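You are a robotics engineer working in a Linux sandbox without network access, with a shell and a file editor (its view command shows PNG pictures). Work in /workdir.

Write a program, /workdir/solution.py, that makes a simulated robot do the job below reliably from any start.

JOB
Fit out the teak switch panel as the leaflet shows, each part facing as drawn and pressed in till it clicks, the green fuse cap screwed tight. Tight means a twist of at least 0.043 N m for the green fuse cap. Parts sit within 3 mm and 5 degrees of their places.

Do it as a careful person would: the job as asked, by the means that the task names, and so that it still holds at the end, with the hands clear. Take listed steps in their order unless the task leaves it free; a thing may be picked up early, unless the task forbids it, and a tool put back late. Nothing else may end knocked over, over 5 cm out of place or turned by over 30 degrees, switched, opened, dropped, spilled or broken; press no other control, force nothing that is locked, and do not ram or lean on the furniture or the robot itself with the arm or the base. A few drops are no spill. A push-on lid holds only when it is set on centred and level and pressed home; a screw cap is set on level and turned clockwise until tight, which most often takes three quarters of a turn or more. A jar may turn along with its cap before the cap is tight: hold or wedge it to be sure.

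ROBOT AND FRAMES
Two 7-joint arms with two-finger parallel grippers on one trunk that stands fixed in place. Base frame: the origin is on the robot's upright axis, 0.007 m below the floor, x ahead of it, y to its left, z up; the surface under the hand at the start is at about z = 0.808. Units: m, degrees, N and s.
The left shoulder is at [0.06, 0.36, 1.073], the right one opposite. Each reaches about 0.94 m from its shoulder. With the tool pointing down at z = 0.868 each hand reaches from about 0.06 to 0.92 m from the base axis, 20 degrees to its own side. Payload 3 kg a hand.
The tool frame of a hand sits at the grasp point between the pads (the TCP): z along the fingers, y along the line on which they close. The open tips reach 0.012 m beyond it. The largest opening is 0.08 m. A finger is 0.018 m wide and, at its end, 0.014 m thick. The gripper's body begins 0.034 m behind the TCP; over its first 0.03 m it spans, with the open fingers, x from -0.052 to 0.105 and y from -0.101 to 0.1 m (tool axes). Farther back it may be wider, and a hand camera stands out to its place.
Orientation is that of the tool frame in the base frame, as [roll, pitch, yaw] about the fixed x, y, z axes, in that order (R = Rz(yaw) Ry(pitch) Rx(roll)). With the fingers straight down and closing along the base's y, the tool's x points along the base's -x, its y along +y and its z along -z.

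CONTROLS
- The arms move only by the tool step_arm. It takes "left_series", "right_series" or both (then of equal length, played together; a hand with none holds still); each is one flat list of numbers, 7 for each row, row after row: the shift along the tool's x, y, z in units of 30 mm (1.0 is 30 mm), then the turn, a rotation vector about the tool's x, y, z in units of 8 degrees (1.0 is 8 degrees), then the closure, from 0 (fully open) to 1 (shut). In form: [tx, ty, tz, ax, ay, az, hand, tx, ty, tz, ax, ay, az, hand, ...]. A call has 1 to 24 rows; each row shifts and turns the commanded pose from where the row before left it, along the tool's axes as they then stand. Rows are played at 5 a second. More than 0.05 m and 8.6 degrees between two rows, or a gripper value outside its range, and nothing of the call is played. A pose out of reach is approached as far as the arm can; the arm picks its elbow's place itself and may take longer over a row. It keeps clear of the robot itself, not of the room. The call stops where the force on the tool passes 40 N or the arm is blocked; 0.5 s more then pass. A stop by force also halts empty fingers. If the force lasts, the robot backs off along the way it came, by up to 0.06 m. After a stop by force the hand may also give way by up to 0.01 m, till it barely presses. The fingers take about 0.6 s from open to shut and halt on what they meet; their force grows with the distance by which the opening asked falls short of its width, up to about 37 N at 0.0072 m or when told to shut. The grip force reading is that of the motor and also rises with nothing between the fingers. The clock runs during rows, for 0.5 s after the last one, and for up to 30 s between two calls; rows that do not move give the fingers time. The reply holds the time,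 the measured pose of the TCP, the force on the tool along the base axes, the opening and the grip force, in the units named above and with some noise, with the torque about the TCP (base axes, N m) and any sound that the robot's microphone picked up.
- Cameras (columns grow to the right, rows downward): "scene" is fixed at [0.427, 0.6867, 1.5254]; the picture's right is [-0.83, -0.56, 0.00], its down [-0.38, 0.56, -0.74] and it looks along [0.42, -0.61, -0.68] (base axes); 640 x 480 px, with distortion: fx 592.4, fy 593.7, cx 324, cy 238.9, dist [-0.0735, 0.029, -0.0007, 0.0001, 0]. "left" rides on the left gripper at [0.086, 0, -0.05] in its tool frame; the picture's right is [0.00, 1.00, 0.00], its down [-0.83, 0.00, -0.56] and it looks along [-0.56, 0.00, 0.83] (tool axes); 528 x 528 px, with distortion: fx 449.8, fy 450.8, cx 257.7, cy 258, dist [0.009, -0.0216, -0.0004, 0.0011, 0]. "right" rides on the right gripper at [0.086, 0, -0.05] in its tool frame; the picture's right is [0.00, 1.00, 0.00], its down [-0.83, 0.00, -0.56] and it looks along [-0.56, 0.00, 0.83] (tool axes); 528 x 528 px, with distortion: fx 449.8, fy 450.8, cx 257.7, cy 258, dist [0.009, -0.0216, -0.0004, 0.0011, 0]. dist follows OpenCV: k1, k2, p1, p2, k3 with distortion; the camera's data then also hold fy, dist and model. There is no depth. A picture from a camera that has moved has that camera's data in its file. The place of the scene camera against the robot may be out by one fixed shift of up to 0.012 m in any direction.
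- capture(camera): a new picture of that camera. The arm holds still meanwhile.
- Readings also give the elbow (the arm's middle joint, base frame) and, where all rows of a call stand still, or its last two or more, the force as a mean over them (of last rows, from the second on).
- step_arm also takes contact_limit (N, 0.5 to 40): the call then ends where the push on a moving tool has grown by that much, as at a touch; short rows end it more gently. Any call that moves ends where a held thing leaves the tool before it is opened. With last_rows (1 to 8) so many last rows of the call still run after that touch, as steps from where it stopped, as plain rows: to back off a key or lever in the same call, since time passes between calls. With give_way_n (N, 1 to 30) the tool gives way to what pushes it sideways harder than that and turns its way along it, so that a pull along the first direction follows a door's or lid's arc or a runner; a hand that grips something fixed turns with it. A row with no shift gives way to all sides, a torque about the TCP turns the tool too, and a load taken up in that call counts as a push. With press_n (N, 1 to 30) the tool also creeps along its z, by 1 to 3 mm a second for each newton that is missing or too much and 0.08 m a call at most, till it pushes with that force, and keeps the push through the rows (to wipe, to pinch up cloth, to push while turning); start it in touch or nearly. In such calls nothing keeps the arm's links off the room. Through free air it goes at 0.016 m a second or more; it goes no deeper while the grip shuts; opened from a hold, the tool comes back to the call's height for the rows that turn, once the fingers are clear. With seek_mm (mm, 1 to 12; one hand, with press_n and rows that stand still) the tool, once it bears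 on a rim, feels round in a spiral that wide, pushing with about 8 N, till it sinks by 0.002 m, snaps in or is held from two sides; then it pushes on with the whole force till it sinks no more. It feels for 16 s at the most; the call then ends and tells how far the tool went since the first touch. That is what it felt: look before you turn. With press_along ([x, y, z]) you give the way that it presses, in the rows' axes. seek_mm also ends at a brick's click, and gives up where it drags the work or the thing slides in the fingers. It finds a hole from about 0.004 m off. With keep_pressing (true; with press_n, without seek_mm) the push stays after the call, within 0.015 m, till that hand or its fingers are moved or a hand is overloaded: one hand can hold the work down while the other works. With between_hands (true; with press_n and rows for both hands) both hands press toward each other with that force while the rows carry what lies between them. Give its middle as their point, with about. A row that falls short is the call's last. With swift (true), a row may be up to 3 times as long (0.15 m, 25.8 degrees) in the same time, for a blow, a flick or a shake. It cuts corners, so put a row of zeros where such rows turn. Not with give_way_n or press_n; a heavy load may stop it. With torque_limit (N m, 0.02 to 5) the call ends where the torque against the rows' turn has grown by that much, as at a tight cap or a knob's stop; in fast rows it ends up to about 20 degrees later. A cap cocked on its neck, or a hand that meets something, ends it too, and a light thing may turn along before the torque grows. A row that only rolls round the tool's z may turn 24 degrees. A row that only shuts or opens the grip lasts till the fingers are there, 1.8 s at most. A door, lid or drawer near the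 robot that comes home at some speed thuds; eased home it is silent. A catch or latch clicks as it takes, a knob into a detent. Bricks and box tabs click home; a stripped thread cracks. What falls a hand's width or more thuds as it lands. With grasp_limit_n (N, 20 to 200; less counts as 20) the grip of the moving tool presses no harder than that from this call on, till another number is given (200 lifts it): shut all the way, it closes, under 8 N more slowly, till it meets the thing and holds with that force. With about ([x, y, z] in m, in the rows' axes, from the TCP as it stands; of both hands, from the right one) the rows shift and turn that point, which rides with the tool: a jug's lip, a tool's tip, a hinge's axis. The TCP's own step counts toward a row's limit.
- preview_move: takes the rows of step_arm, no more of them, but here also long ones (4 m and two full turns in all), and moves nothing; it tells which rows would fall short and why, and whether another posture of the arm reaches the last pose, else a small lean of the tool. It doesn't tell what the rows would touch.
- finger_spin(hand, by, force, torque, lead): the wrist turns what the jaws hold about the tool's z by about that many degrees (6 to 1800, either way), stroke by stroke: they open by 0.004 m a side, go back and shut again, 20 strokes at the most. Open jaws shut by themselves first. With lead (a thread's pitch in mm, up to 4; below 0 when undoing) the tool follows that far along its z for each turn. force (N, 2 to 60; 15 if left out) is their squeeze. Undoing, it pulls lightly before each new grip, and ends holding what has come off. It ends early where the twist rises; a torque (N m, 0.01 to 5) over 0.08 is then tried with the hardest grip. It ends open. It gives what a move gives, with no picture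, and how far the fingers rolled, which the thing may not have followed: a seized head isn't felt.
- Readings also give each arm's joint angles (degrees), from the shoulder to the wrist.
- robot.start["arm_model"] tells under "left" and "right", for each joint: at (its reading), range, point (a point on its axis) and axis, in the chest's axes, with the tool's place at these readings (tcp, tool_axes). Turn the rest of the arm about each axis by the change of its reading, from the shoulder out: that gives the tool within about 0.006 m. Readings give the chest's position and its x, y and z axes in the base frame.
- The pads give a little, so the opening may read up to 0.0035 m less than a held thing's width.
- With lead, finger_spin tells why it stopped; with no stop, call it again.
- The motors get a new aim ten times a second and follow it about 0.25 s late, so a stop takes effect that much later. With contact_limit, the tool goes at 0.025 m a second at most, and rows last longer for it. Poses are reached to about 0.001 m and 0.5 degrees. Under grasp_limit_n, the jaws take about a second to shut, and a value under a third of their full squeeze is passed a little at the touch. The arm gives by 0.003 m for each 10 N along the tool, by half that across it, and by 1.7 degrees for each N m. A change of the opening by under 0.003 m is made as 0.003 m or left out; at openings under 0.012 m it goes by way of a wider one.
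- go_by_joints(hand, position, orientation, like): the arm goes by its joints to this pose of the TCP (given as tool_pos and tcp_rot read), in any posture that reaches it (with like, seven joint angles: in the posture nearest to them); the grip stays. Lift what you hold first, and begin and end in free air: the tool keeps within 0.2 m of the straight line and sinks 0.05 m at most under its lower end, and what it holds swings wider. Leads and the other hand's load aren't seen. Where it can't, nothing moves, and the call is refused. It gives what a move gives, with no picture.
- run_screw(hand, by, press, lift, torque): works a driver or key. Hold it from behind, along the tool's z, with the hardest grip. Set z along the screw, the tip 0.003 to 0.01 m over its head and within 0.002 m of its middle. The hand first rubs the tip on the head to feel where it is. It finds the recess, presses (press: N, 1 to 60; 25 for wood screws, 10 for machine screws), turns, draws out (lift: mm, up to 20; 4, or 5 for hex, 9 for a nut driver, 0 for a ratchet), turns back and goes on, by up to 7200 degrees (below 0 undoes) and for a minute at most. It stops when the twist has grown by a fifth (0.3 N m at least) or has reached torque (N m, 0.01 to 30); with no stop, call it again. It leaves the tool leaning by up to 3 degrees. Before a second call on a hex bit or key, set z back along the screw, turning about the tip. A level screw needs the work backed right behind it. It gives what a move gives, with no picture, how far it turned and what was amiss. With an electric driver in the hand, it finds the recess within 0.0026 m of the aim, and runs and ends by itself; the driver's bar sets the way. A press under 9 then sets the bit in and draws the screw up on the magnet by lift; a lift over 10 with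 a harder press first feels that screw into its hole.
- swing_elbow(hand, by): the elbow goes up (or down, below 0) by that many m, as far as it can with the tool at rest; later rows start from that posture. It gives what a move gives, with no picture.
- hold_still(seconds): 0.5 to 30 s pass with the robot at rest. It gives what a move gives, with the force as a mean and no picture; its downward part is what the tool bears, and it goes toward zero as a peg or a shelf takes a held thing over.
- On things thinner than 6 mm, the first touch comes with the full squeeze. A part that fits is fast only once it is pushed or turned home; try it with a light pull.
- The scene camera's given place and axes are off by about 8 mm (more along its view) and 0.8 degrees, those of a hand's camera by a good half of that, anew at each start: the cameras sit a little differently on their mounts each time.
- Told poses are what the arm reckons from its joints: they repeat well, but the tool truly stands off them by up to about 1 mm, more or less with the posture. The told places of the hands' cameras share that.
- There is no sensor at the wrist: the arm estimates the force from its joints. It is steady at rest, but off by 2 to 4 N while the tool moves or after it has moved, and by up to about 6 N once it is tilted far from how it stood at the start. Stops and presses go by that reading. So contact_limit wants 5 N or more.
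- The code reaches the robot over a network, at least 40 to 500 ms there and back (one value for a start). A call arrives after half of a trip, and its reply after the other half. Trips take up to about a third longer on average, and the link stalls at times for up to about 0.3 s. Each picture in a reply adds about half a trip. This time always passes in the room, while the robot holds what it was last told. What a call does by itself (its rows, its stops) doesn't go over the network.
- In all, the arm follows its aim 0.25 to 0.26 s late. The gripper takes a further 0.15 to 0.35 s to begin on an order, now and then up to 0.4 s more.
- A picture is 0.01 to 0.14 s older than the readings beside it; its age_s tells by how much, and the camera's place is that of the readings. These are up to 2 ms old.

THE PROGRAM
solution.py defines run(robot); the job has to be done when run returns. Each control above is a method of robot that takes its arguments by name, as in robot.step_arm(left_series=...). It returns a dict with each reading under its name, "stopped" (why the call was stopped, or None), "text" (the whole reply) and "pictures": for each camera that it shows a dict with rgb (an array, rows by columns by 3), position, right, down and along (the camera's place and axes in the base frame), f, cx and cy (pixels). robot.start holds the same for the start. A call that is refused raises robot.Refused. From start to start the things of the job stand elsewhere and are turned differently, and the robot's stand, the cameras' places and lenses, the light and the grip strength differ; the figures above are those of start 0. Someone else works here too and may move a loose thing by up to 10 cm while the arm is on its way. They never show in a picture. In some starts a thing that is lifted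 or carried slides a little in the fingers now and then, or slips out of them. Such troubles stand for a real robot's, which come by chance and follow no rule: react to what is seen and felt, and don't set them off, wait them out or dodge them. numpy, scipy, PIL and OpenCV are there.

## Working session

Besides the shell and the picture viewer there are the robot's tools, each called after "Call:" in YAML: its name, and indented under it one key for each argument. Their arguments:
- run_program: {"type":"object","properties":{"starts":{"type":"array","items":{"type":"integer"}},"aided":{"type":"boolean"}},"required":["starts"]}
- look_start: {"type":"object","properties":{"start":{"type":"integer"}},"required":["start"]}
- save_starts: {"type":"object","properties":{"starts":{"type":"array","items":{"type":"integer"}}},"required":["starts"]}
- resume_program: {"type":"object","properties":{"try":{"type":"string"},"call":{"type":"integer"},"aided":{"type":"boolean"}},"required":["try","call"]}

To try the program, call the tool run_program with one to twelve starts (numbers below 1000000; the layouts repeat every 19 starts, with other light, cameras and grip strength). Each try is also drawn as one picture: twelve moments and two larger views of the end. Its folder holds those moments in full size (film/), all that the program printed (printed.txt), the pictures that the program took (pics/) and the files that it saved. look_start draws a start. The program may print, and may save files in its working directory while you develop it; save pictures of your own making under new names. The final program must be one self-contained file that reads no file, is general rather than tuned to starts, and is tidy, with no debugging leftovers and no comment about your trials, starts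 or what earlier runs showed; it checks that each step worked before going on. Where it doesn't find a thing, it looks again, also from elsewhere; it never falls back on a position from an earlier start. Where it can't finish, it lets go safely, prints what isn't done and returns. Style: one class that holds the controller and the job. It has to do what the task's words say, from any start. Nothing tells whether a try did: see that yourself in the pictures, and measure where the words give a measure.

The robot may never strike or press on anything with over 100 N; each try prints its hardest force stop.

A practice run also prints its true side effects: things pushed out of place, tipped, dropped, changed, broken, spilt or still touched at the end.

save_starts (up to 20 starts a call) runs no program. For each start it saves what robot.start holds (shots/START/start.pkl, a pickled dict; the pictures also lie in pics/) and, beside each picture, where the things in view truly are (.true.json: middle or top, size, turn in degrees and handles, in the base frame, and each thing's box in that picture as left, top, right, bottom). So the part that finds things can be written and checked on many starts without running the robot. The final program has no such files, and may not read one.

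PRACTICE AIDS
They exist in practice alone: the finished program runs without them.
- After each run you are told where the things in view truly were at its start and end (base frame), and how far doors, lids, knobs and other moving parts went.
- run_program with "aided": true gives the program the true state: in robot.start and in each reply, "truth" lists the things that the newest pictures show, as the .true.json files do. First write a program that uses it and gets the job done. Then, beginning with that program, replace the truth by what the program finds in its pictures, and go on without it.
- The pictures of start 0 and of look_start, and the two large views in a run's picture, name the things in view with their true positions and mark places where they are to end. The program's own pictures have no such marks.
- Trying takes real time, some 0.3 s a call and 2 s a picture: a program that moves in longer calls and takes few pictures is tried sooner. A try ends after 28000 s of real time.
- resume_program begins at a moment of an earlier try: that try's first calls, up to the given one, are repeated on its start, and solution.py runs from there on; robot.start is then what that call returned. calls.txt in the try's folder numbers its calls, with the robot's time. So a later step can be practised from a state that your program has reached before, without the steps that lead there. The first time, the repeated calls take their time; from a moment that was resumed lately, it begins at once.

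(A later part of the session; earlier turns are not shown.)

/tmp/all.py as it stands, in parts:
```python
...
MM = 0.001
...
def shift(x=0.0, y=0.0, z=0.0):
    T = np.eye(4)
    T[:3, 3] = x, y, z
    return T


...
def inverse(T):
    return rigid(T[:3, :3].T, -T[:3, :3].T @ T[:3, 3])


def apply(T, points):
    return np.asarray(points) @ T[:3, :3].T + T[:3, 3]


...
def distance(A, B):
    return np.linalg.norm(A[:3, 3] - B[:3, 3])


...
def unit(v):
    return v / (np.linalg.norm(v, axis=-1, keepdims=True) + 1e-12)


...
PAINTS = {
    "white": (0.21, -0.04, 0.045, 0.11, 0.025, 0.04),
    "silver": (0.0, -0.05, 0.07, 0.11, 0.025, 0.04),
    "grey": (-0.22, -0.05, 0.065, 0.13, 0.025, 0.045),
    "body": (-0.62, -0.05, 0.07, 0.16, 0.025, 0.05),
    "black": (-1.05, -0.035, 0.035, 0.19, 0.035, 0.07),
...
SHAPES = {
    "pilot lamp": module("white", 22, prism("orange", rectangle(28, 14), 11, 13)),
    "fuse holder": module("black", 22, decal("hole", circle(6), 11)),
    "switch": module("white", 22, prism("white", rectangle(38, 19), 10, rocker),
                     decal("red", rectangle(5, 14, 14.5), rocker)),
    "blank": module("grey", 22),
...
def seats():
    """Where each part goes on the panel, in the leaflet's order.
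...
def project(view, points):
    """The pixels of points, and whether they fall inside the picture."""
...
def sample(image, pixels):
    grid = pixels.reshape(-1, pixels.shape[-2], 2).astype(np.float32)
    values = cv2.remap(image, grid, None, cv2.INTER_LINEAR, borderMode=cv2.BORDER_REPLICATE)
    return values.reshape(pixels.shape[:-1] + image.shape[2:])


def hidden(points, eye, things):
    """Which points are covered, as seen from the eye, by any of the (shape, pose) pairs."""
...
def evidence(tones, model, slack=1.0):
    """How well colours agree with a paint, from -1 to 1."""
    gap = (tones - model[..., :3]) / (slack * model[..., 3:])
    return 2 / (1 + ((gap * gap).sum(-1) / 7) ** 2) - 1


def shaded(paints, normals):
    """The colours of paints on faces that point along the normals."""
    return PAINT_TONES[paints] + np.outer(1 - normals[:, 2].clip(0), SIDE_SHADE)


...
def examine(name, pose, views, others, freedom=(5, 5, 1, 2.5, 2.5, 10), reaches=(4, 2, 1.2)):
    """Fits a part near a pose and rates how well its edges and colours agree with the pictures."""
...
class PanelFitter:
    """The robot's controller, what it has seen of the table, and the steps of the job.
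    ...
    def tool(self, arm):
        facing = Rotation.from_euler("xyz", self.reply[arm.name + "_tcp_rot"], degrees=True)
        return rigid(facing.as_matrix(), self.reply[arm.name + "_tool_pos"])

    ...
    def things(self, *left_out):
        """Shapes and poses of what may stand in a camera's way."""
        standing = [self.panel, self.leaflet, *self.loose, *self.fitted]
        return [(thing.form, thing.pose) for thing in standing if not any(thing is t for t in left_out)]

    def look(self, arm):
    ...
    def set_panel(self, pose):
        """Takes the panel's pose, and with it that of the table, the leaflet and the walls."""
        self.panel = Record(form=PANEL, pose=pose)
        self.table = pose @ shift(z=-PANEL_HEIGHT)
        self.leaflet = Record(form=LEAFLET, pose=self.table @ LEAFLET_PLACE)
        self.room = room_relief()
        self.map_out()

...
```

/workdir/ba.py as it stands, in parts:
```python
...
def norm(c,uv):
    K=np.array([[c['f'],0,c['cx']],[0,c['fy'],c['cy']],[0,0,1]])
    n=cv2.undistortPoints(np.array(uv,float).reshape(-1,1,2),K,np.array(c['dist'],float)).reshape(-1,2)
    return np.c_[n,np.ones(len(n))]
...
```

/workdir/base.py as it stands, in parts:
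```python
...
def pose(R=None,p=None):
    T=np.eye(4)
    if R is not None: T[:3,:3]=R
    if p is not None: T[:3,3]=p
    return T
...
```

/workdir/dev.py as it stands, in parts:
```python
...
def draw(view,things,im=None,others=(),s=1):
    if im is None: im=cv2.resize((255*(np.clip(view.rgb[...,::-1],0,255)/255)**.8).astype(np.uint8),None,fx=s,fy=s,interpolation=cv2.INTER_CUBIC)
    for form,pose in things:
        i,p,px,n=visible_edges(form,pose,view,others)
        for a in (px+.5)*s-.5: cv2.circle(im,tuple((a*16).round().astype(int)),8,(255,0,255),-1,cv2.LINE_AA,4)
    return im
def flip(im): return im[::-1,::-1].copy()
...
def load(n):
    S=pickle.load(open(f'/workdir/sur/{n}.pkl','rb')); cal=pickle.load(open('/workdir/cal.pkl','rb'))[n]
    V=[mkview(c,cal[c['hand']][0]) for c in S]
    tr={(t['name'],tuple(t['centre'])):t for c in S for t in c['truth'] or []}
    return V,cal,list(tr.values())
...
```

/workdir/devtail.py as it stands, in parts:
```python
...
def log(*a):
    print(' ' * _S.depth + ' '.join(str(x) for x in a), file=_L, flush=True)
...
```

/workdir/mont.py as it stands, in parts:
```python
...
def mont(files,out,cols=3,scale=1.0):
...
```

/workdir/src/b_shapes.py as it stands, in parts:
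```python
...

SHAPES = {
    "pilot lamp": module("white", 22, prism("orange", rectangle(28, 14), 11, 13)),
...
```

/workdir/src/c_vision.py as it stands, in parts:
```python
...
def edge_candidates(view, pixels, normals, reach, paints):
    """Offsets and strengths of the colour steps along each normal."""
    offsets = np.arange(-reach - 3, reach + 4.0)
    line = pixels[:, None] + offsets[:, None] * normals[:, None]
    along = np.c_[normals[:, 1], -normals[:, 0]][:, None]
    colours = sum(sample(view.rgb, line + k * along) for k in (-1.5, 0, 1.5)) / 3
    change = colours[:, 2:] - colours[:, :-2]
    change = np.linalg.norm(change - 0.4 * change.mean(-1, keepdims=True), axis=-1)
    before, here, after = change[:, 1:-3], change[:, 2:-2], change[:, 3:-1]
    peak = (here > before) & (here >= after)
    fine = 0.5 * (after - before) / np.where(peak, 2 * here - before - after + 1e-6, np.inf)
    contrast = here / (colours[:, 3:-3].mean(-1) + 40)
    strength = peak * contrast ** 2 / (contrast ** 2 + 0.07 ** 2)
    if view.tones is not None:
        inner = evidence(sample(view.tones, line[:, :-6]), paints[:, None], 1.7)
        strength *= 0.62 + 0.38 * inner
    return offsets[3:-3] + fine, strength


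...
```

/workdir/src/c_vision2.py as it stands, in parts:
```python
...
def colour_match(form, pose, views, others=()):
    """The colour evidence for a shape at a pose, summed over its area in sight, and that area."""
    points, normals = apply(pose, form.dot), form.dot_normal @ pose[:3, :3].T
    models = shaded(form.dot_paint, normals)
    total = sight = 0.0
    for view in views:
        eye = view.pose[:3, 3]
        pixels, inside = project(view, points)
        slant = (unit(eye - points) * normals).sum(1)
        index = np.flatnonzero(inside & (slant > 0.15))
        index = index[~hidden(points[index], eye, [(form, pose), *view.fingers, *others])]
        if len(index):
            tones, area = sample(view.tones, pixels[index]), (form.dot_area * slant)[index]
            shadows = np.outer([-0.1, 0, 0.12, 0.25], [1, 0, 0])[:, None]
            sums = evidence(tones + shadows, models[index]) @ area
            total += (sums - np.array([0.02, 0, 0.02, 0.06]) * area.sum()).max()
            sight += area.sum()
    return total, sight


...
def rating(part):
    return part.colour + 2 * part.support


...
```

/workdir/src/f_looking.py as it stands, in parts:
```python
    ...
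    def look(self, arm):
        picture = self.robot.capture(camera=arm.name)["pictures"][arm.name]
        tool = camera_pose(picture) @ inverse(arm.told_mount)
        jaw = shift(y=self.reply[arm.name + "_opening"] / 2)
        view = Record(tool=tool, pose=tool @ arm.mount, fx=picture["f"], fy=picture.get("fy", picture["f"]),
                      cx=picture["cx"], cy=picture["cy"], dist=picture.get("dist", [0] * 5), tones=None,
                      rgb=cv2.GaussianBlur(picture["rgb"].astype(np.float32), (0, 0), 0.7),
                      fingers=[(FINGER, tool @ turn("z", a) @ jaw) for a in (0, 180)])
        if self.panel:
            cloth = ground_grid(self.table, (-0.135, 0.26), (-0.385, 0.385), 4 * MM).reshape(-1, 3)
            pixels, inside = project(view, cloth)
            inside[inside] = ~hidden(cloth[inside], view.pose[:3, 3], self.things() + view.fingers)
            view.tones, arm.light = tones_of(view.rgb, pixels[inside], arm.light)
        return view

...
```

```bash
cd /workdir && cat dev.py mont.py; cat runs/015_start8/log.txt | cut -c1-400; cat runs/015_start3/log.txt | cut -c1-400 | head -20
```

```text
import glob,pickle,time,json,sys
_src=''.join(open(f).read() for f in sorted(glob.glob('/workdir/src/*.py'))); open('/tmp/all.py','w').write(_src); exec(compile(_src,'/tmp/all.py','exec'))
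from mont import mont
np.set_printoptions(precision=3,suppress=True,linewidth=170)
def draw(view,things,im=None,others=(),s=1):
    if im is None: im=cv2.resize((255*(np.clip(view.rgb[...,::-1],0,255)/255)**.8).astype(np.uint8),None,fx=s,fy=s,interpolation=cv2.INTER_CUBIC)
    for form,pose in things:
        i,p,px,n=visible_edges(form,pose,view,others)
        for a in (px+.5)*s-.5: cv2.circle(im,tuple((a*16).round().astype(int)),8,(255,0,255),-1,cv2.LINE_AA,4)
    return im
def flip(im): return im[::-1,::-1].copy()
def campose(c):
    U,_,V=np.linalg.svd(np.array([c['right'],c['down'],c['along']]).T)
    return rigid(U@V,c['position'])
def mkview(c,mount):
    return Record(tones=None,hand=c['hand'],tool=c['T'],pose=c['T']@mount,rgb=cv2.GaussianBlur(c['rgb'].astype(np.float32),(0,0),.7),fx=c['f'],fy=c['fy'],cx=c['cx'],cy=c['cy'],dist=c['dist'],fingers=[(FINGER,c['T']@turn('z',a)@shift(y=c['opening']/2)) for a in (0,180)])
NAMES={'pilot lamp module':'pilot lamp','fuse holder module':'fuse holder','white switch module':'switch','fan regulator module':'regulator','red main switch module':'main switch','grey blank module':'blank','socket module':'socket','blue bell push module':'bell push','blue cover frame':'cover frame','green fuse cap':'fuse cap','black regulator knob':'knob','yellow socket guard':'socket guard'}
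def truepose(t):
    n=NAMES[t['name']]
    return n,shift(*t['centre'])@turn('z',t['yaw']+90)@turn('x',-t.get('tilt',0))@shift(*-SHAPES[n].middle)
def load(n):
    S=pickle.load(open(f'/workdir/sur/{n}.pkl','rb')); cal=pickle.load(open('/workdir/cal.pkl','rb'))[n]
    V=[mkview(c,cal[c['hand']][0]) for c in S]
    tr={(t['name'],tuple(t['centre'])):t for c in S for t in c['truth'] or []}
    return V,cal,list(tr.values())
def crop(v,things,c,half=60,s=3,text='',others=()):
    px,ins=project(v,np.array(c)[None]); u,w=px[0].round().astype(int)
    im=draw(v,things,s=s,others=others); im=cv2.copyMakeBorder(im,*[half*s]*4,cv2.BORDER_CONSTANT)
    im=flip(im[w*s:(w+2*half)*s,u*s:(u+2*half)*s])
    cv2.putText(im,text,(3,14),0,.5,(0,255,255),1); return im
def sees(v,c,m=45):
    px,ins=project(v,np.array(c)[None]); return ins[0] and (px[0]>m).all() and px[0,0]<528-m and px[0,1]<380
def ortho(V,P,z,xr=(-.22,.36),yr=(-.5,.5),step=.0016):
    g=ground_grid(P@shift(z=z),xr,yr,step); st=[]
    for v in V:
        px,ins=project(v,g); ins&=~((px[...,1]>370)&(abs(px[...,0]-264)>130))
        c=sample(v.rgb,px); c[~ins]=np.nan; st.append(c)
    import warnings; warnings.simplefilter('ignore')
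    im=np.nan_to_num(np.nanmedian(st,0))[...,::-1].astype(np.uint8)
    for x in np.arange(-.2,.36,.1): im[int((x-xr[0])/step),::4]=(0,255,0)
    for y in np.arange(-.4,.41,.1): im[::4,int((y-yr[0])/step)]=(0,255,0)
    return flip(im)
def ray(v,u,w):
    d=cv2.undistortPoints(np.array([[[u,w]]],float),np.array([[v.fx,0,v.cx],[0,v.fy,v.cy],[0,0,1]]),np.array(v.dist,float))[0,0]
    return v.pose[:3,:3]@np.r_[d,1]
def tune(make,dims,cases,steps=(1,.5,.25),freedom=(2,2,2,1,1,2)):
    dims=list(dims)
    def sc(d,keep=False):
        f=make(*d); r=[fit(f,c[0],c[1],list(freedom),c[2],reaches=(1.2,)) for c in cases]
        if keep:
            for c,x in zip(cases,r): c[0]=x.pose
        return np.mean([x.support for x in r])
    for st in steps:
        best=sc(dims,True)
        for i in range(len(dims)):
            for sg in (1,-1):
                while 1:
                    d=list(dims); d[i]+=sg*st; s=sc(d)
                    if s<=best: break
                    best,dims=s,d
        print(np.round(dims,2),round(best,3))
    return dims
def room(P):
    G=P@shift(z=-PANEL_HEIGHT)
    return G,[(PANEL,P),(LEAFLET,G@shift(.132,0,.005)@turn('y',-70))]
def tone(v,G,fixed):
    g=ground_grid(G,(-.135,.26),(-.385,.385),.005).reshape(-1,3)
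    px,ins=project(v,g); ins[ins]=~hidden(g[ins]+[0,0,.001],v.pose[:3,3],fixed+v.fingers)
    v.tones=tones_of(v.rgb,px[ins],(5.1,.07,-.17))[0]
import sys, cv2, numpy as np
def mont(files,out,cols=3,scale=1.0):
    ims=[cv2.imread(f) if isinstance(f,str) else f for f in files]
    ims=[cv2.resize(i,None,fx=scale,fy=scale,interpolation=cv2.INTER_AREA if scale<1 else cv2.INTER_CUBIC) for i in ims]
    h=max(i.shape[0] for i in ims); w=max(i.shape[1] for i in ims)
    rows=(len(ims)+cols-1)//cols
    M=np.zeros((rows*h,cols*w,3),np.uint8)
    for k,i in enumerate(ims):
        M[k//cols*h:k//cols*h+i.shape[0],k%cols*w:k%cols*w+i.shape[1]]=i
    cv2.imwrite(out,M)
if __name__=='__main__':
    mont(sys.argv[4:],sys.argv[1],int(sys.argv[2]),float(sys.argv[3]))
survey: missing {} cover fr 162,262 1.0; cover fr 162,-258 1.0; regulato 10,240 1.0; knob 235,383 1.0; blank -15,334 0.1; bell pus 44,168 0.1; switch -91,281 0.1; switch -64,173 0.1; switch -91,378 0.1; fuse hol -55,-229 0.1; pilot la -79,-157 1.0; fuse cap -69,-306 -0.0; socket g -123,-216 1.0; switch 74,336 0.1; switch -77,-372 0.1; block 3,-335 1.0; socket 16,-252 1.0; switch 116,-336 0.1; main
== seat 0 pilot lamp #51 cpu 41
 pick #51 left pilot lamp [ -78.6 -157.2   21.5] cost 0.1 w 45/54 0 > 0 final tcp [0.  0.  8.7]
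  !! review #56 the pilot lamp is no longer where it was
 survey: missing {} cover fr 162,262 1.0; cover fr 162,-258 1.0; regulato 11,240 1.0; knob 235,383 1.0; blank -15,334 0.1; switch -77,-372 0.1; fuse hol -55,-229 0.1; switch -90,378 0.1; switch -64,172 0.1; bell pus 44,168 0.1; switch -91,280 0.1; socket g -123,-216 1.0; pilot la -78,-158 1.0; switch 75,336 0.1; fuse cap -69,-306 -0.0; block 3,-335 1.0; switch 116,-336 0.1; socket 17,-252 1.0; mai
 pick #85 left pilot lamp [ -78.5 -157.5   21.6] cost 0.1 w 45/54 0 > 0 final tcp [0.  0.  8.7]
  !! review #90 the pilot lamp is no longer where it was
 !! survey #115 the right arm falls short of its aim
 !! survey #126 the right arm falls short of its aim
survey: missing {} cover fr 161,-259 1.0; switch -125,-30 0.2; cover fr 166,285 1.0; socket -2,-183 1.0; knob 24,253 1.0; socket g -24,-260 1.0; regulato 91,186 1.0; switch -70,-342 0.1; switch -68,265 0.1; fuse cap 87,-256 -0.1; bell pus -130,76 -0.0; switch 178,370 0.1; blank 8,173 0.1; block 2,-335 1.0; fuse hol 86,-186 0.1; pilot la -85,-179 0.1; switch -12,358 0.1; switch -93,178 0.1; main sw
== seat 0 pilot lamp #51 cpu 42
 pick #51 right pilot lamp [ -85.  -178.9   11.4] cost 8.4 w 45/54 5 > 5 [ -81.7 -174.8   11. ] tcp [ 0.  15.8  8.3]
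  review #53 pilot lamp [-0.8  0.4 -1.3  0.2 -0.6 -0.1] sup 0.62 col 0.37
  #55  r CL [ 662.6 -230.5  833.4] F [-0.5 -0.8 -0.6] op 54.1 
  hold #58 [-0.4  0.4 -0.6 -0.1  0.1 -0. ] sup 0.50 op 43.9
 hold #60 [ 0.  -0.1  0.1  0.1 -0.1 -0.1] sup 0.47 op 43.9
 put #60 [ -81.7 -174.8   11. ] up 0.1 5
  #61  r CL [ 653.4 -224.   834.3] F [ 0.4 -1.6 -0.6] op 43.9 
 pick #63 left pilot lamp [ -81.6 -174.4   11.5] cost 3.0 w 45/54 35v > 50 final tcp [ 0.   4.8 14.1]
  !! review #68 the pilot lamp is no longer where it was
 survey: missing {} cover fr 161,-258 1.0; socket -2,-183 1.0; switch -125,-30 0.2; cover fr 166,285 1.0; knob 24,253 1.0; regulato 91,185 1.0; socket g -24,-260 1.0; blank 8,173 0.1; fuse cap 87,-256 -0.1; switch -68,265 0.1; switch -70,-342 0.1; switch 178,370 0.1; bell pus -130,76 -0.0; switch -12,358 0.1; block 2,-335 1.0; fuse hol 86,-186 0.1; pilot la -82,-174 0.1; switch -93,178 0.1; main s
 pick #98 left pilot lamp [ -82.4 -174.2   11.7] cost 3.0 w 45/54 35v > 50 final tcp [ 0.   4.8 14.1]
  !! review #103 the pilot lamp is no longer where it was
 survey: missing {} cover fr 161,-258 1.0; socket -3,-183 1.0; cover fr 166,285 1.0; switch -125,-30 0.2; knob 24,253 1.0; regulato 91,185 1.0; switch -68,265 0.1; blank 8,173 0.1; switch -70,-342 0.1; switch -12,358 0.1; switch 178,370 0.1; fuse cap 87,-256 -0.1; socket g -25,-259 1.0; switch -93,178 0.1; bell pus -130,76 -0.0; fuse hol 86,-186 0.1; block 2,-335 1.0; pilot la -83,-174 0.1; main s
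 pick #132 left pilot lamp [ -82.6 -174.2   11.8] cost 2.8 w 45/54 35v > 50 final tcp [ 0.  11.2 10.4]
  !! review #136 the pilot lamp is no longer where it was
 survey: missing {} cover fr 161,-258 1.0; socket -3,-183 1.0; cover fr 166,285 1.0; knob 25,253 1.0; switch -125,-30 0.2; regulato 91,185 1.0; blank 8,173 0.1; switch -68,265 0.1; switch -70,-342 0.1; switch -12,358 0.1; fuse cap 87,-256 -0.1; switch 178,370 0.1; socket g -25,-260 1.0; switch -93,178 0.1; block 2,-335 1.0; fuse hol 86,-186 0.1; bell pus -130,76 -0.0; pilot la -83,-174 0.1; main s
 pick #165 left pilot lamp [ -82.7 -174.3   11.5] cost 3.0 w 45/54 35v > 50 final tcp [ 0.   4.8 14.1]
  !! review #170 the pilot lamp is no longer where it was
```

```bash
cd /workdir && cat >> dev.py <<'EOF'
def reload(run,call):
    """J, arm, view of a saved look"""
    d=pickle.load(open(f'/workdir/runs/{run}/v{call:04d}.pkl','rb')); st=d['state']
    J=PanelFitter.__new__(PanelFitter); J.seats=list(seats()); J.sounds=''
    fat=lambda x: Record(**x,views=[],form=SHAPES[x['name']])
    J.loose=[fat(x) for x in st['loose']]; J.fitted=[fat(x) for x in st['fitted']]
    J.arms=[Record(**dict(a,held=a['held'] and fat(a['held']))) for a in st['arms']]
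    J.panel=None
    if st['panel'] is not None: J.set_panel(st['panel'])
    arm=[a for a in J.arms if a.name==d['hand']][0]; v=d['view']
    C=v['tool']@arm.told_mount
    pic=dict(rgb=cv2.imdecode(d['jpg'],1),position=C[:3,3],right=C[:3,0],down=C[:3,1],along=C[:3,2],f=v['fx'],fy=v['fy'],cx=v['cx'],cy=v['cy'],dist=v['dist'])
    J.robot=Record(capture=lambda camera:{'pictures':{camera:pic}}); J.reply={arm.name+'_opening':d['opening']}
    g=cv2.GaussianBlur; cv2.GaussianBlur=lambda a,*k:a
    try: view=J.look(arm)
    finally: cv2.GaussianBlur=g
    return J,arm,view
def paints_seen(form,pose,view,others=()):
    pts,nor=apply(pose,form.dot),form.dot_normal@pose[:3,:3].T; eye=view.pose[:3,3]
    px,ins=project(view,pts); idx=np.flatnonzero(ins&((unit(eye-pts)*nor).sum(1)>.15)); idx=idx[~hidden(pts[idx],eye,[(form,pose),*view.fingers,*others])]
    if not len(idx): return
    t=sample(view.tones,px[idx]); m=shaded(form.dot_paint,nor)[idx]
    key=np.c_[form.dot_paint[idx],(nor[idx]*2).round()]
    for k in np.unique(key,axis=0):
        g=(key==k).all(1)
        if g.sum()>2: print('   ',list(PAINTS)[int(k[0])],k[1:],g.sum(),np.median(t[g],0).round(2),m[g][0][:3].round(2),evidence(t[g],m[g]).mean().round(2))
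EOF
cat > t_rev.py <<'EOF'
from dev import *
ims=[]
for run,call,name,xy in (('015_start7',163,'switch',(-91,-352)),('015_start8',56,'pilot lamp',(-78,-157)),('015_start3',68,'pilot lamp',(-81,-174))):
    J,arm,v=reload(run,call)
    p=min(J.loose,key=lambda p:np.linalg.norm(apply(inverse(J.table),p.pose[:3,3])[:2]/MM-xy))
    s=examine(p.name,p.pose,[v],J.things(p),(3,3,.7,1,1,4))
    print(run,p.name,s.support,s.colour,s.sight,arm.light)
    paints_seen(p.form,s.pose,v,J.things(p))
    ims.append(flip(draw(v,[(p.form,s.pose)])))
mont(ims,'/tmp/a.png',3)
EOF
python t_rev.py
```

```text
015_start7 switch 0.41033624766076265 -0.16531765538078025 1517.4671907896457 [ 5.166  0.076 -0.156]
    white [-0.  0.  2.] 52 [-0.32  0.01 -0.12] [ 0.21 -0.04  0.04] -0.95
    white [-0.  2. -0.] 43 [-0.61  0.04 -0.13] [-0.39  0.03 -0.06] 0.84
    body [-0.  2. -0.] 50 [-1.63  0.   -0.11] [-1.22  0.02 -0.03] 0.61
    red [-0.  0.  2.] 27 [-1.37  1.09 -0.46] [-0.7   0.95 -0.12] -0.82
015_start8 pilot lamp 0.4343726277664397 -0.2570303131343441 1165.4077261149173 [ 5.156  0.081 -0.225]
    white [-0.  0.  2.] 40 [-0.32  0.03 -0.19] [ 0.21 -0.04  0.04] -0.95
    white [-0.  2. -0.] 36 [-1.1   0.04 -0.22] [-0.39  0.03 -0.06] -0.27
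    body [-0.  2. -0.] 14 [-1.94  0.11 -0.32] [-1.22  0.02 -0.03] -0.63
    orange [-0.  0.  2.] 28 [-1.18  0.63 -1.31] [-0.55  0.55 -0.8 ] -0.17
    orange [-0.  2. -0.] 7 [-1.21  0.32 -0.5 ] [-1.15  0.62 -0.9 ] 0.61
015_start3 pilot lamp 0.4796544380746143 -0.3197236385655369 1207.4281068480705 [ 5.287  0.029 -0.159]
    white [-2.  0.  0.] 40 [-0.85  0.1  -0.3 ] [-0.33  0.02 -0.05] -0.72
    white [0. 0. 2.] 36 [-0.17  0.02 -0.17] [ 0.21 -0.04  0.04] -0.95
    body [0. 0. 2.] 40 [-0.84 -0.02 -0.05] [-0.62 -0.05  0.07] -0.25
    orange [-2.  0.  0.] 28 [-1.7   0.74 -1.53] [-1.09  0.61 -0.89] 0.06
    orange [0. 0. 2.] 7 [-1.06  0.38 -0.49] [-0.55  0.55 -0.8 ] 0.17
```

View /tmp/a.png

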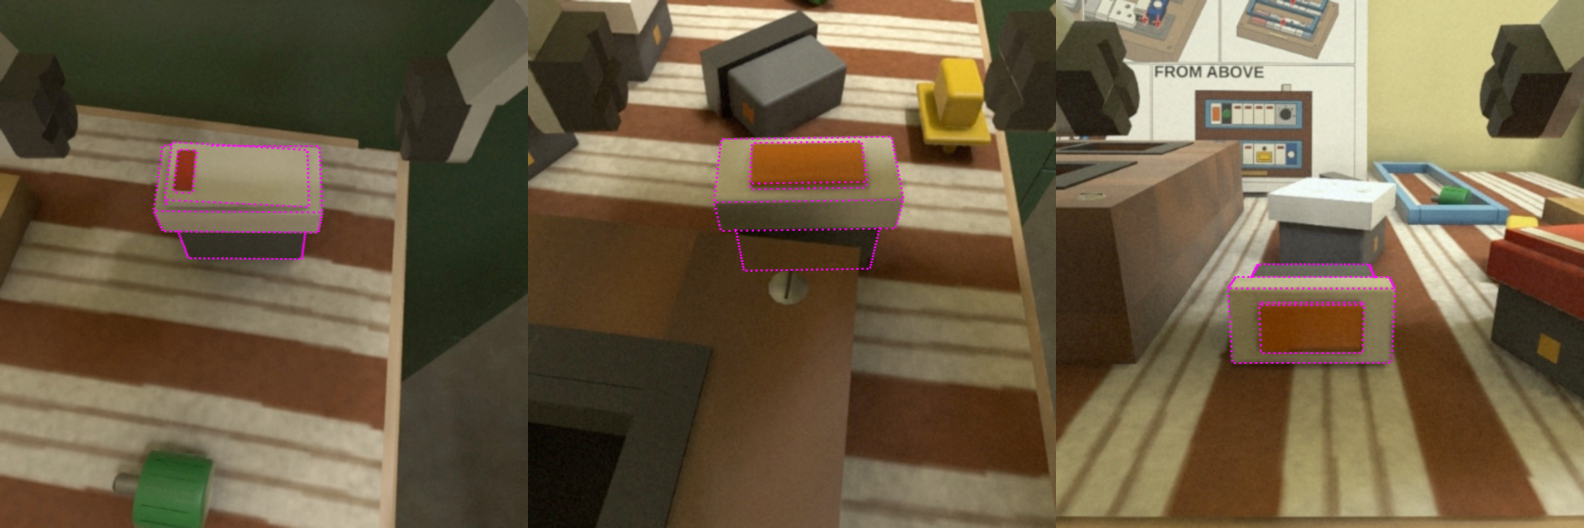

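```bash
cd /workdir && python - <<'EOF'
import re
def sub(f,a,b,n=1):
    s=open(f).read(); assert a in s,(f,a); open(f,'w').write(s.replace(a,b) if n==0 else s.replace(a,b,n))
open('ed.py','w').write('''def sub(f,a,b):
    f='/workdir/'+f; s=open(f).read(); assert s.count(a)==1,(f,a,s.count(a)); open(f,'w').write(s.replace(a,b))
def redef(f,name,text):
    """replace a def (top level or method) by text"""
    import re
    f='/workdir/'+f; s=open(f).read()
    m=re.search(r'^( *)def %s\\(.*?(?=\\n+^(?:\\1)?\\S|\\n*\\Z)'%name,s,re.S|re.M); assert m,(f,name)
    open(f,'w').write(s[:m.start()]+text.strip('\\n')+s[m.end():])
''')
from ed import *
redef('src/c_vision2.py','evidence','''
def evidence(tones, model, slack=1.0, shadowed=False):
    """How well colours agree with a paint, from -1 to 1, if need be in the hand's shadow."""
    gap = (tones - model[..., :3]) / (slack * model[..., 3:])
    if shadowed:
        dark = HAND_SHADOW / (slack * model[..., 3:])
        gap -= dark * np.clip((gap * dark).sum(-1) / (dark * dark).sum(-1), 0, 1)[..., None]
    return 2 / (1 + ((gap * gap).sum(-1) / 7) ** 2) - 1
''')
sub('src/c_vision2.py','sums = evidence(tones + shadows, models[index]) @ area','sums = evidence(tones + shadows, models[index], 1.0, view.close) @ area')
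sub('src/c_vision.py','paints[:, None], 1.7)','paints[:, None], 1.7, view.close)')
sub('src/b_shapes.py','SHAPES = {','HAND_SHADOW = np.array([-0.6, 0.07, -0.25])\n\nSHAPES = {')
sub('src/b_shapes.py','0.04])\n\nHAND','0.04])\nHAND')
sub('src/f_looking.py','''            view.tones, arm.light =''','''            view.close = tool[2, 3] < self.panel.pose[2, 3] + 0.11
            view.tones, arm.light =''')
sub('dev.py','Record(tones=None,','Record(tones=None,close=False,')
EOF
cat > t_rev.py <<'EOF'
from dev import *
import re
rng=np.random.default_rng(0)
for run in sys.argv[1:]:
  L=open(f'runs/{run}/log.txt').read()
  for m in re.finditer(r'pick #\d+ \w+ ([a-z ]+) \[ *(\S+) +(\S+).*\n.*review #(\d+)',L):
    xy=float(m[2]),float(m[3]); J,arm,v=reload(run,int(m[4]))
    p=min(J.loose,key=lambda p:np.linalg.norm(apply(inverse(J.table),p.pose[:3,3])[:2]/MM-xy))
    s=examine(p.name,p.pose,[v],J.things(p),(3,3,.7,1,1,4))
    neg=[rating(examine(p.name,shift(.03*np.cos(a),.03*np.sin(a))@p.pose,[v],J.things(p),(3,3,.7,1,1,4))) for a in np.arange(6)*1.047]
    nb=[(o.name[:6],round(rating(e),1)) for o in J.loose if o is not p and distance(o.pose,p.pose)<.15 for e in [examine(o.name,o.pose,[v],J.things(o),(2,2,1,2,2,3),(2,))] if e.sight>200]
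    print(run[3:],m[4],p.name,v.close,'%.2f %.2f = %.2f neg %.2f'%(s.support,s.colour,rating(s),max(neg)),' '.join('%s %.1f'%x for x in nb if x[1]<1.3))
EOF
python t_rev.py 015_start7 015_start8 015_start3 015_start12 014_start17; python mont.py /tmp/a.png 4 0.55 runs/015_start7/o01{19,22,25,36}_hold.jpg
```

```text
_start7 55 pilot lamp True 0.64 0.80 = 2.08 neg 0.43 switch 0.9
_start7 68 pilot lamp True 0.72 0.90 = 2.35 neg 0.46 
_start7 102 fuse holder True 0.74 0.81 = 2.30 neg -0.08 
_start7 114 fuse holder True 0.65 0.81 = 2.12 neg 0.84 
_start7 131 fuse holder True 0.62 0.88 = 2.11 neg 0.35 
_start7 163 switch True 0.62 0.87 = 2.10 neg 0.08 
_start7 197 switch True 0.58 0.91 = 2.06 neg 0.11 
_start7 229 switch True 0.57 0.90 = 2.04 neg 0.05 
_start7 263 switch True 0.58 0.92 = 2.08 neg 0.11 
_start8 56 pilot lamp True 0.63 0.71 = 1.97 neg 0.17 
_start8 90 pilot lamp True 0.62 0.68 = 1.91 neg 0.15 
_start3 53 pilot lamp True 0.70 0.87 = 2.26 neg 0.27 
_start3 68 pilot lamp True 0.68 0.82 = 2.18 neg 0.23 
_start3 103 pilot lamp True 0.69 0.83 = 2.21 neg 0.23 
_start3 136 pilot lamp True 0.66 0.78 = 2.09 neg 0.26 
_start3 170 pilot lamp True 0.76 0.82 = 2.34 neg 0.24 
_start12 57 pilot lamp True 0.64 0.86 = 2.14 neg 0.35 
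_start12 92 fuse holder True 0.42 0.90 = 1.74 neg -0.36 
_start12 108 fuse holder True 0.68 0.90 = 2.26 neg 0.44 
_start12 140 switch True 0.71 0.84 = 2.25 neg -0.06 
_start12 178 switch True 0.51 0.87 = 1.89 neg 0.16 bell p 0.9
_start12 232 switch True 0.67 0.91 = 2.25 neg 0.05 
_start12 281 switch True 0.63 0.82 = 2.07 neg 0.03 
_start12 336 switch True 0.06 -0.18 = -0.05 neg 0.09 
_start12 369 switch True 0.57 0.92 = 2.05 neg 0.72 
_start12 381 switch True 0.61 0.93 = 2.15 neg 0.34 
_start17 53 pilot lamp True 0.66 0.90 = 2.22 neg 0.37 
_start17 89 fuse holder True 0.67 0.81 = 2.16 neg 0.47 
_start17 102 fuse holder True 0.61 0.91 = 2.13 neg 1.13 
_start17 147 switch True 0.65 0.92 = 2.21 neg 0.02 
_start17 181 switch True 0.64 0.88 = 2.16 neg 0.70 
_start17 214 switch True 0.64 0.85 = 2.13 neg 0.10 
_start17 227 switch True 0.58 0.89 = 2.05 neg 0.55 
_start17 264 switch True 0.67 0.89 = 2.24 neg 0.11 
_start17 279 switch True 0.59 0.88 = 2.06 neg 0.02 
_start17 310 regulator True 0.70 0.95 = 2.35 neg 0.47 
_start17 340 main switch True 0.58 0.43 = 1.59 neg -0.01 
_start17 373 blank True 0.71 0.82 = 2.23 neg 0.61 
_start17 406 switch True 0.71 0.83 = 2.25 neg 0.14 
_start17 420 switch True 0.67 0.90 = 2.24 neg 0.31 
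```

```bash
cd /workdir && sed -n '/== seat 2/,$p' runs/015_start12/log.txt | cut -c1-170 | grep -v "^ *#.* CL .*op [0-9.]* $" | head -90
```

```text
== seat 2 switch #138 cpu 51
 pick #138 right switch [ -89.3 -197.5   22.3] cost 0.3 w 45/54 0 > 0 final tcp [0.  0.  8.7]
  review #140 switch [ 0.5  0.7 -0.7  0.2  0.   0.6] sup 0.69 col 0.73
  hold #145 [ 0.  -0.1 -0.   0.1 -0.  -0.1] sup 0.59 op 44.4
 hold #147 [ 0.   0.  -0.1  0.  -0.  -0. ] sup 0.62 op 44.4
 sight panel [-0.05, 0.34, 0.27, 0.0, 0.03, 0.02] sup 0.83 n 372
 insert #147 0
  steer #153 [763.6 -31.4 881.5] [-0.5, -0.59, -0.78, 0.09, 0.16, 0.24]
 press #157
  sight panel [0.0, 0.35, 0.39, -0.06, 0.06, 0.03] sup 0.80 n 479
  seated #160 [-0.4  0.6  7.3  0.  -0.2  0.2] sup 0.65 col 0.48
  #162  r CL [764.4 -31.6 882. ] F [1.2 1.7 0.8] op 0.0 TOUCH11
  #165  r  [764.9 -32.  881.1] F [-0.3  2.  11.7] op 0.0 
  #166  r  [764.9 -32.  881. ] F [-2.4  1.  16.5] op 0.0 
  #167  r  [764.5 -32.  879.5] F [-3.7  0.6 18.1] op 0.0 
  #168  r  [764.5 -32.  879.5] F [-4.8 -0.1 21.2] op 0.0 
  #169  r  [764.5 -32.  879.4] F [-7.2 -1.2 25.8] op 0.0 
  #170  r  [764.5 -32.  879.4] F [-7.8 -1.5 27.5] op 0.0 
  #171  r  [764.5 -31.9 879.2] F [-9.1 -2.1 30.6] op 0.0 
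  #172  r  [764.  -31.9 873.9] F [-11.1  -1.7  26.2] op 0.0 heard: snap
== seat 3 switch #173 cpu 54
 pick #173 left switch [-12.6 313.8  21.7] cost 1.0 w 45/54 35 > 35 final tcp [0.  2.7 9.3]
  review #178 switch [-0.4  0.   0.4  0.3  0.4  0.2] sup 0.51 col 0.87
  hold #184 [-0.  -0.3  0.1  0.1 -0.1  0. ] sup 0.37 op 44.9
 hold #187 [-0.   0.2  0.1  0.  -0.1  0. ] sup 0.45 op 44.9
 sight panel [0.65, -0.29, 0.24, -0.03, 0.01, -0.07] sup 0.79 n 426
 insert #187 35
  steer #193 [762.5 -52.6 882.5] [-0.19, 0.23, 0.04, -0.05, -0.06, -0.16]
 press #196
  sight panel [0.45, -0.22, 0.33, -0.07, 0.06, -0.08] sup 0.67 n 567
  !! check_seated #199 the switch does not stand in its seat
 survey: missing {'switch': 1} cover fr 162,-257 1.0; socket 181,-340 1.0; cover fr 165,281 1.0; regulato -50,169 1.0; knob 48,351 1.0; switch 6,-272 0.1; switch 54,160 0
 pick #228 right switch [-125.8  196.1   11.1] cost 1.7 w 45/54 74 > 10v final tcp [-0.  -7.7  9.1]
  review #232 switch [-0.5  0.7 -0.6  0.4 -0.3  0.2] sup 0.67 col 0.91
  hold #237 [ 0.2 -0.1  0.2  0.1 -0.   0. ] sup 0.59 op 44.4
 #238  r  [761.6 -62.6 900.6] F [-3.1  1.3  6.2] op 44.4 
 #239  r  [761.6 -62.6 900.6] F [-3.1  1.3  6.3] op 44.4 
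 #240  r  [762.  -62.5 899.9] F [-4.3  1.7 10.9] op 44.4 
 #241  r  [761.3 -62.6 899.3] F [-0.8  2.  15.3] op 44.4 
 #246  r CL [ 621.6 -360.2  836.7] F [-0.5  2.9  0.3] op 44.4 TOUCH22
 survey: missing {'switch': 1} cover fr 162,-258 1.0; cover fr 164,281 1.0; socket 180,-340 1.0; regulato -50,170 1.0; knob 48,351 1.0; switch 6,-272 0.1; blank -1,265 1.
 pick #278 right switch [ -70.  -304.5   22.1] cost 0.3 w 45/54 10 > 10 final tcp [-0.  -3.2  7.5]
  review #281 switch [ 0.7 -0.1 -0.8  0.3  0.4  0.2] sup 0.63 col 0.76
  hold #286 [-0.2 -0.1 -0.3 -0.1  0.   0. ] sup 0.54 op 44.7
 hold #289 [ 0.   0.  -0.  -0.   0.1 -0. ] sup 0.45 op 44.7
 sight panel [0.74, -0.55, -0.25, 0.01, -0.02, -0.35] sup 0.14 n 384
 insert #289 10
  steer #295 [762.2 -57.8 879.8] [0.03, 0.11, 0.13, 0.03, 0.2, -0.1]
  #296  r CL [762.7 -57.6 877.9] F [ 0.4 -1.4  1.2] op 44.7 TOUCH10
 MISS
 hold #301 [ 0.   0.  -0.   0.   0.1 -0. ] sup 0.46 op 44.7
 sight panel [-0.08, 0.07, 0.14, 0.01, 0.03, 0.17] sup 0.13 n 382
 insert #301 10
  steer #307 [761.4 -56.7 880.1] [0.42, -0.1, 0.32, 0.14, -0.08, -0.04]
  #308  r CL [761.9 -56.9 877.7] F [ 0.9 -2.6  1.3] op 44.5 TOUCH10
  #310  r {'press_n': 8, 'seek_mm': 3} [764.4 -58.4 877.8] F [0.7 3.  8.6] op 44.5 the right tool went since the first touch: [0.0025, -0.0018, -0.0002]
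 MISS
 hold #314 [ 0.  -0.  -0.1 -0.   0.1 -0. ] sup 0.44 op 44.5
 sight panel [-0.39, 0.05, -0.07, 0.01, 0.01, -0.45] sup 0.16 n 382
 insert #314 10
  steer #320 [761.1 -57.2 879.8] [-0.12, -0.25, -0.3, 0.11, -0.54, -0.01]
  #321  r CL [761.  -57.4 877.9] F [0.8 2.  0.5] op 44.5 TOUCH10
  #323  r {'press_n': 8, 'seek_mm': 3} [761.9 -60.7 877.6] F [2.9 3.4 8.8] op 44.5 the right tool went since the first touch: [0.0005, -0.0034, 0.0]
 MISS
 SLID #327 [-11.7  -0.1  15.6   0.1  49.    0.1] sup 0.53 op 44.5
 SLID #329 [-4.4 -0.7  3.6  0.2  0.3  0.2] sup 0.48 op 44.5
 hold #331 [ 0.   0.   0.   0.1 -0.  -0. ] sup 0.27 op 44.5
 put #331 [ -74.3 -234.7   22. ] up 1.0 40v
 pick #334 right switch [ -75.  -234.1   22. ] cost 0.3 w 45/54 10 > 10 final tcp [-0.  -3.2  7.5]
  !! review #336 the switch is no longer where it was
 survey: missing {'switch': 1} cover fr 162,-258 1.0; cover fr 164,281 1.0; socket 180,-340 1.0; knob 48,351 1.0; regulato -50,174 1.0; switch 6,-272 0.1; socket g 118,-3
 pick #366 right switch [-105.7 -248.6   11.1] cost 4.8 w 45/54 35v > 50 [ -74.3 -234.8   22. ] tcp [0.  9.3 8.8]
  review #369 switch [ 0.7  0.7 -0.1 -0.1  0.2  1.9] sup 0.52 col 0.82
  hold #374 [-0.  -0.  -0.1 -0.   0.   0. ] sup 0.53 op 44.4
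 hold #376 [ 0.  -0.   0.   0.1 -0.  -0. ] sup 0.51 op 44.4
 put #376 [ -74.3 -234.7   22. ] up 1.0 50
 pick #379 right switch [ -74.3 -234.2   22.7] cost 0.3 w 45/54 10 > 10 final tcp [-0.  -3.2  7.5]
  review #381 switch [-0.2  0.2 -1.1  0.3 -0.  -0.1] sup 0.48 col 0.14
  hold #386 [-0.1 -0.2 -0.1 -0.1 -0.  -0. ] sup 0.42 op 44.2
 hold #389 [-0.   0.  -0.1 -0.   0.   0. ] sup 0.55 op 44.2
 sight panel [-0.31, -0.14, 0.41, 0.04, 0.0, -0.41] sup 0.16 n 378
 insert #389 10
  steer #395 [761.1 -57.9 880.5] [0.34, -0.17, 0.05, 0.1, 0.19, -0.14]
  #396  r CL [761.5 -57.9 878.3] F [0.5 1.2 1.6] op 44.2 TOUCH10
 MISS
 hold #400 [ 0.  0. -0. -0.  0.  0.] sup 0.57 op 44.2
 sight panel [-0.39, -0.41, 0.49, 0.05, 0.01, -0.24] sup 0.15 n 372
 insert #400 10
  steer #406 [761.  -58.  880.6] [-0.06, -0.15, 0.08, 0.16, 0.2, 0.17]
  #407  r CL [760.9 -58.3 878.3] F [0.8 1.2 0.8] op 44.2 TOUCH9
```

```bash
cd /workdir && python mont.py /tmp/b.png 4 0.55 runs/015_start7/o01{19,22,25,36}_hold.jpg runs/015_start12/o0{199_sight,289_sight,327_hold,329_hold}.jpg; ls runs/015_start12/film; cat runs/015_start12/printed.txt | tail -12 | cut -c1-600
```

```text
00_0s.png
01_30s.png
02_74s.png
03_102s.png
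04_183s.png
05_227s.png
06_314s.png
07_386s.png
08_565s.png
09_708s.png
10_966s.png
11_1061s.png
!! check_seated #199 the switch does not stand in its seat
!! review #336 the switch is no longer where it was
!! fill #475 the switch does not go to its place in this grip
ended: the switch does not go to its place in this grip
fitted 3 calls 475 cpu 176
```

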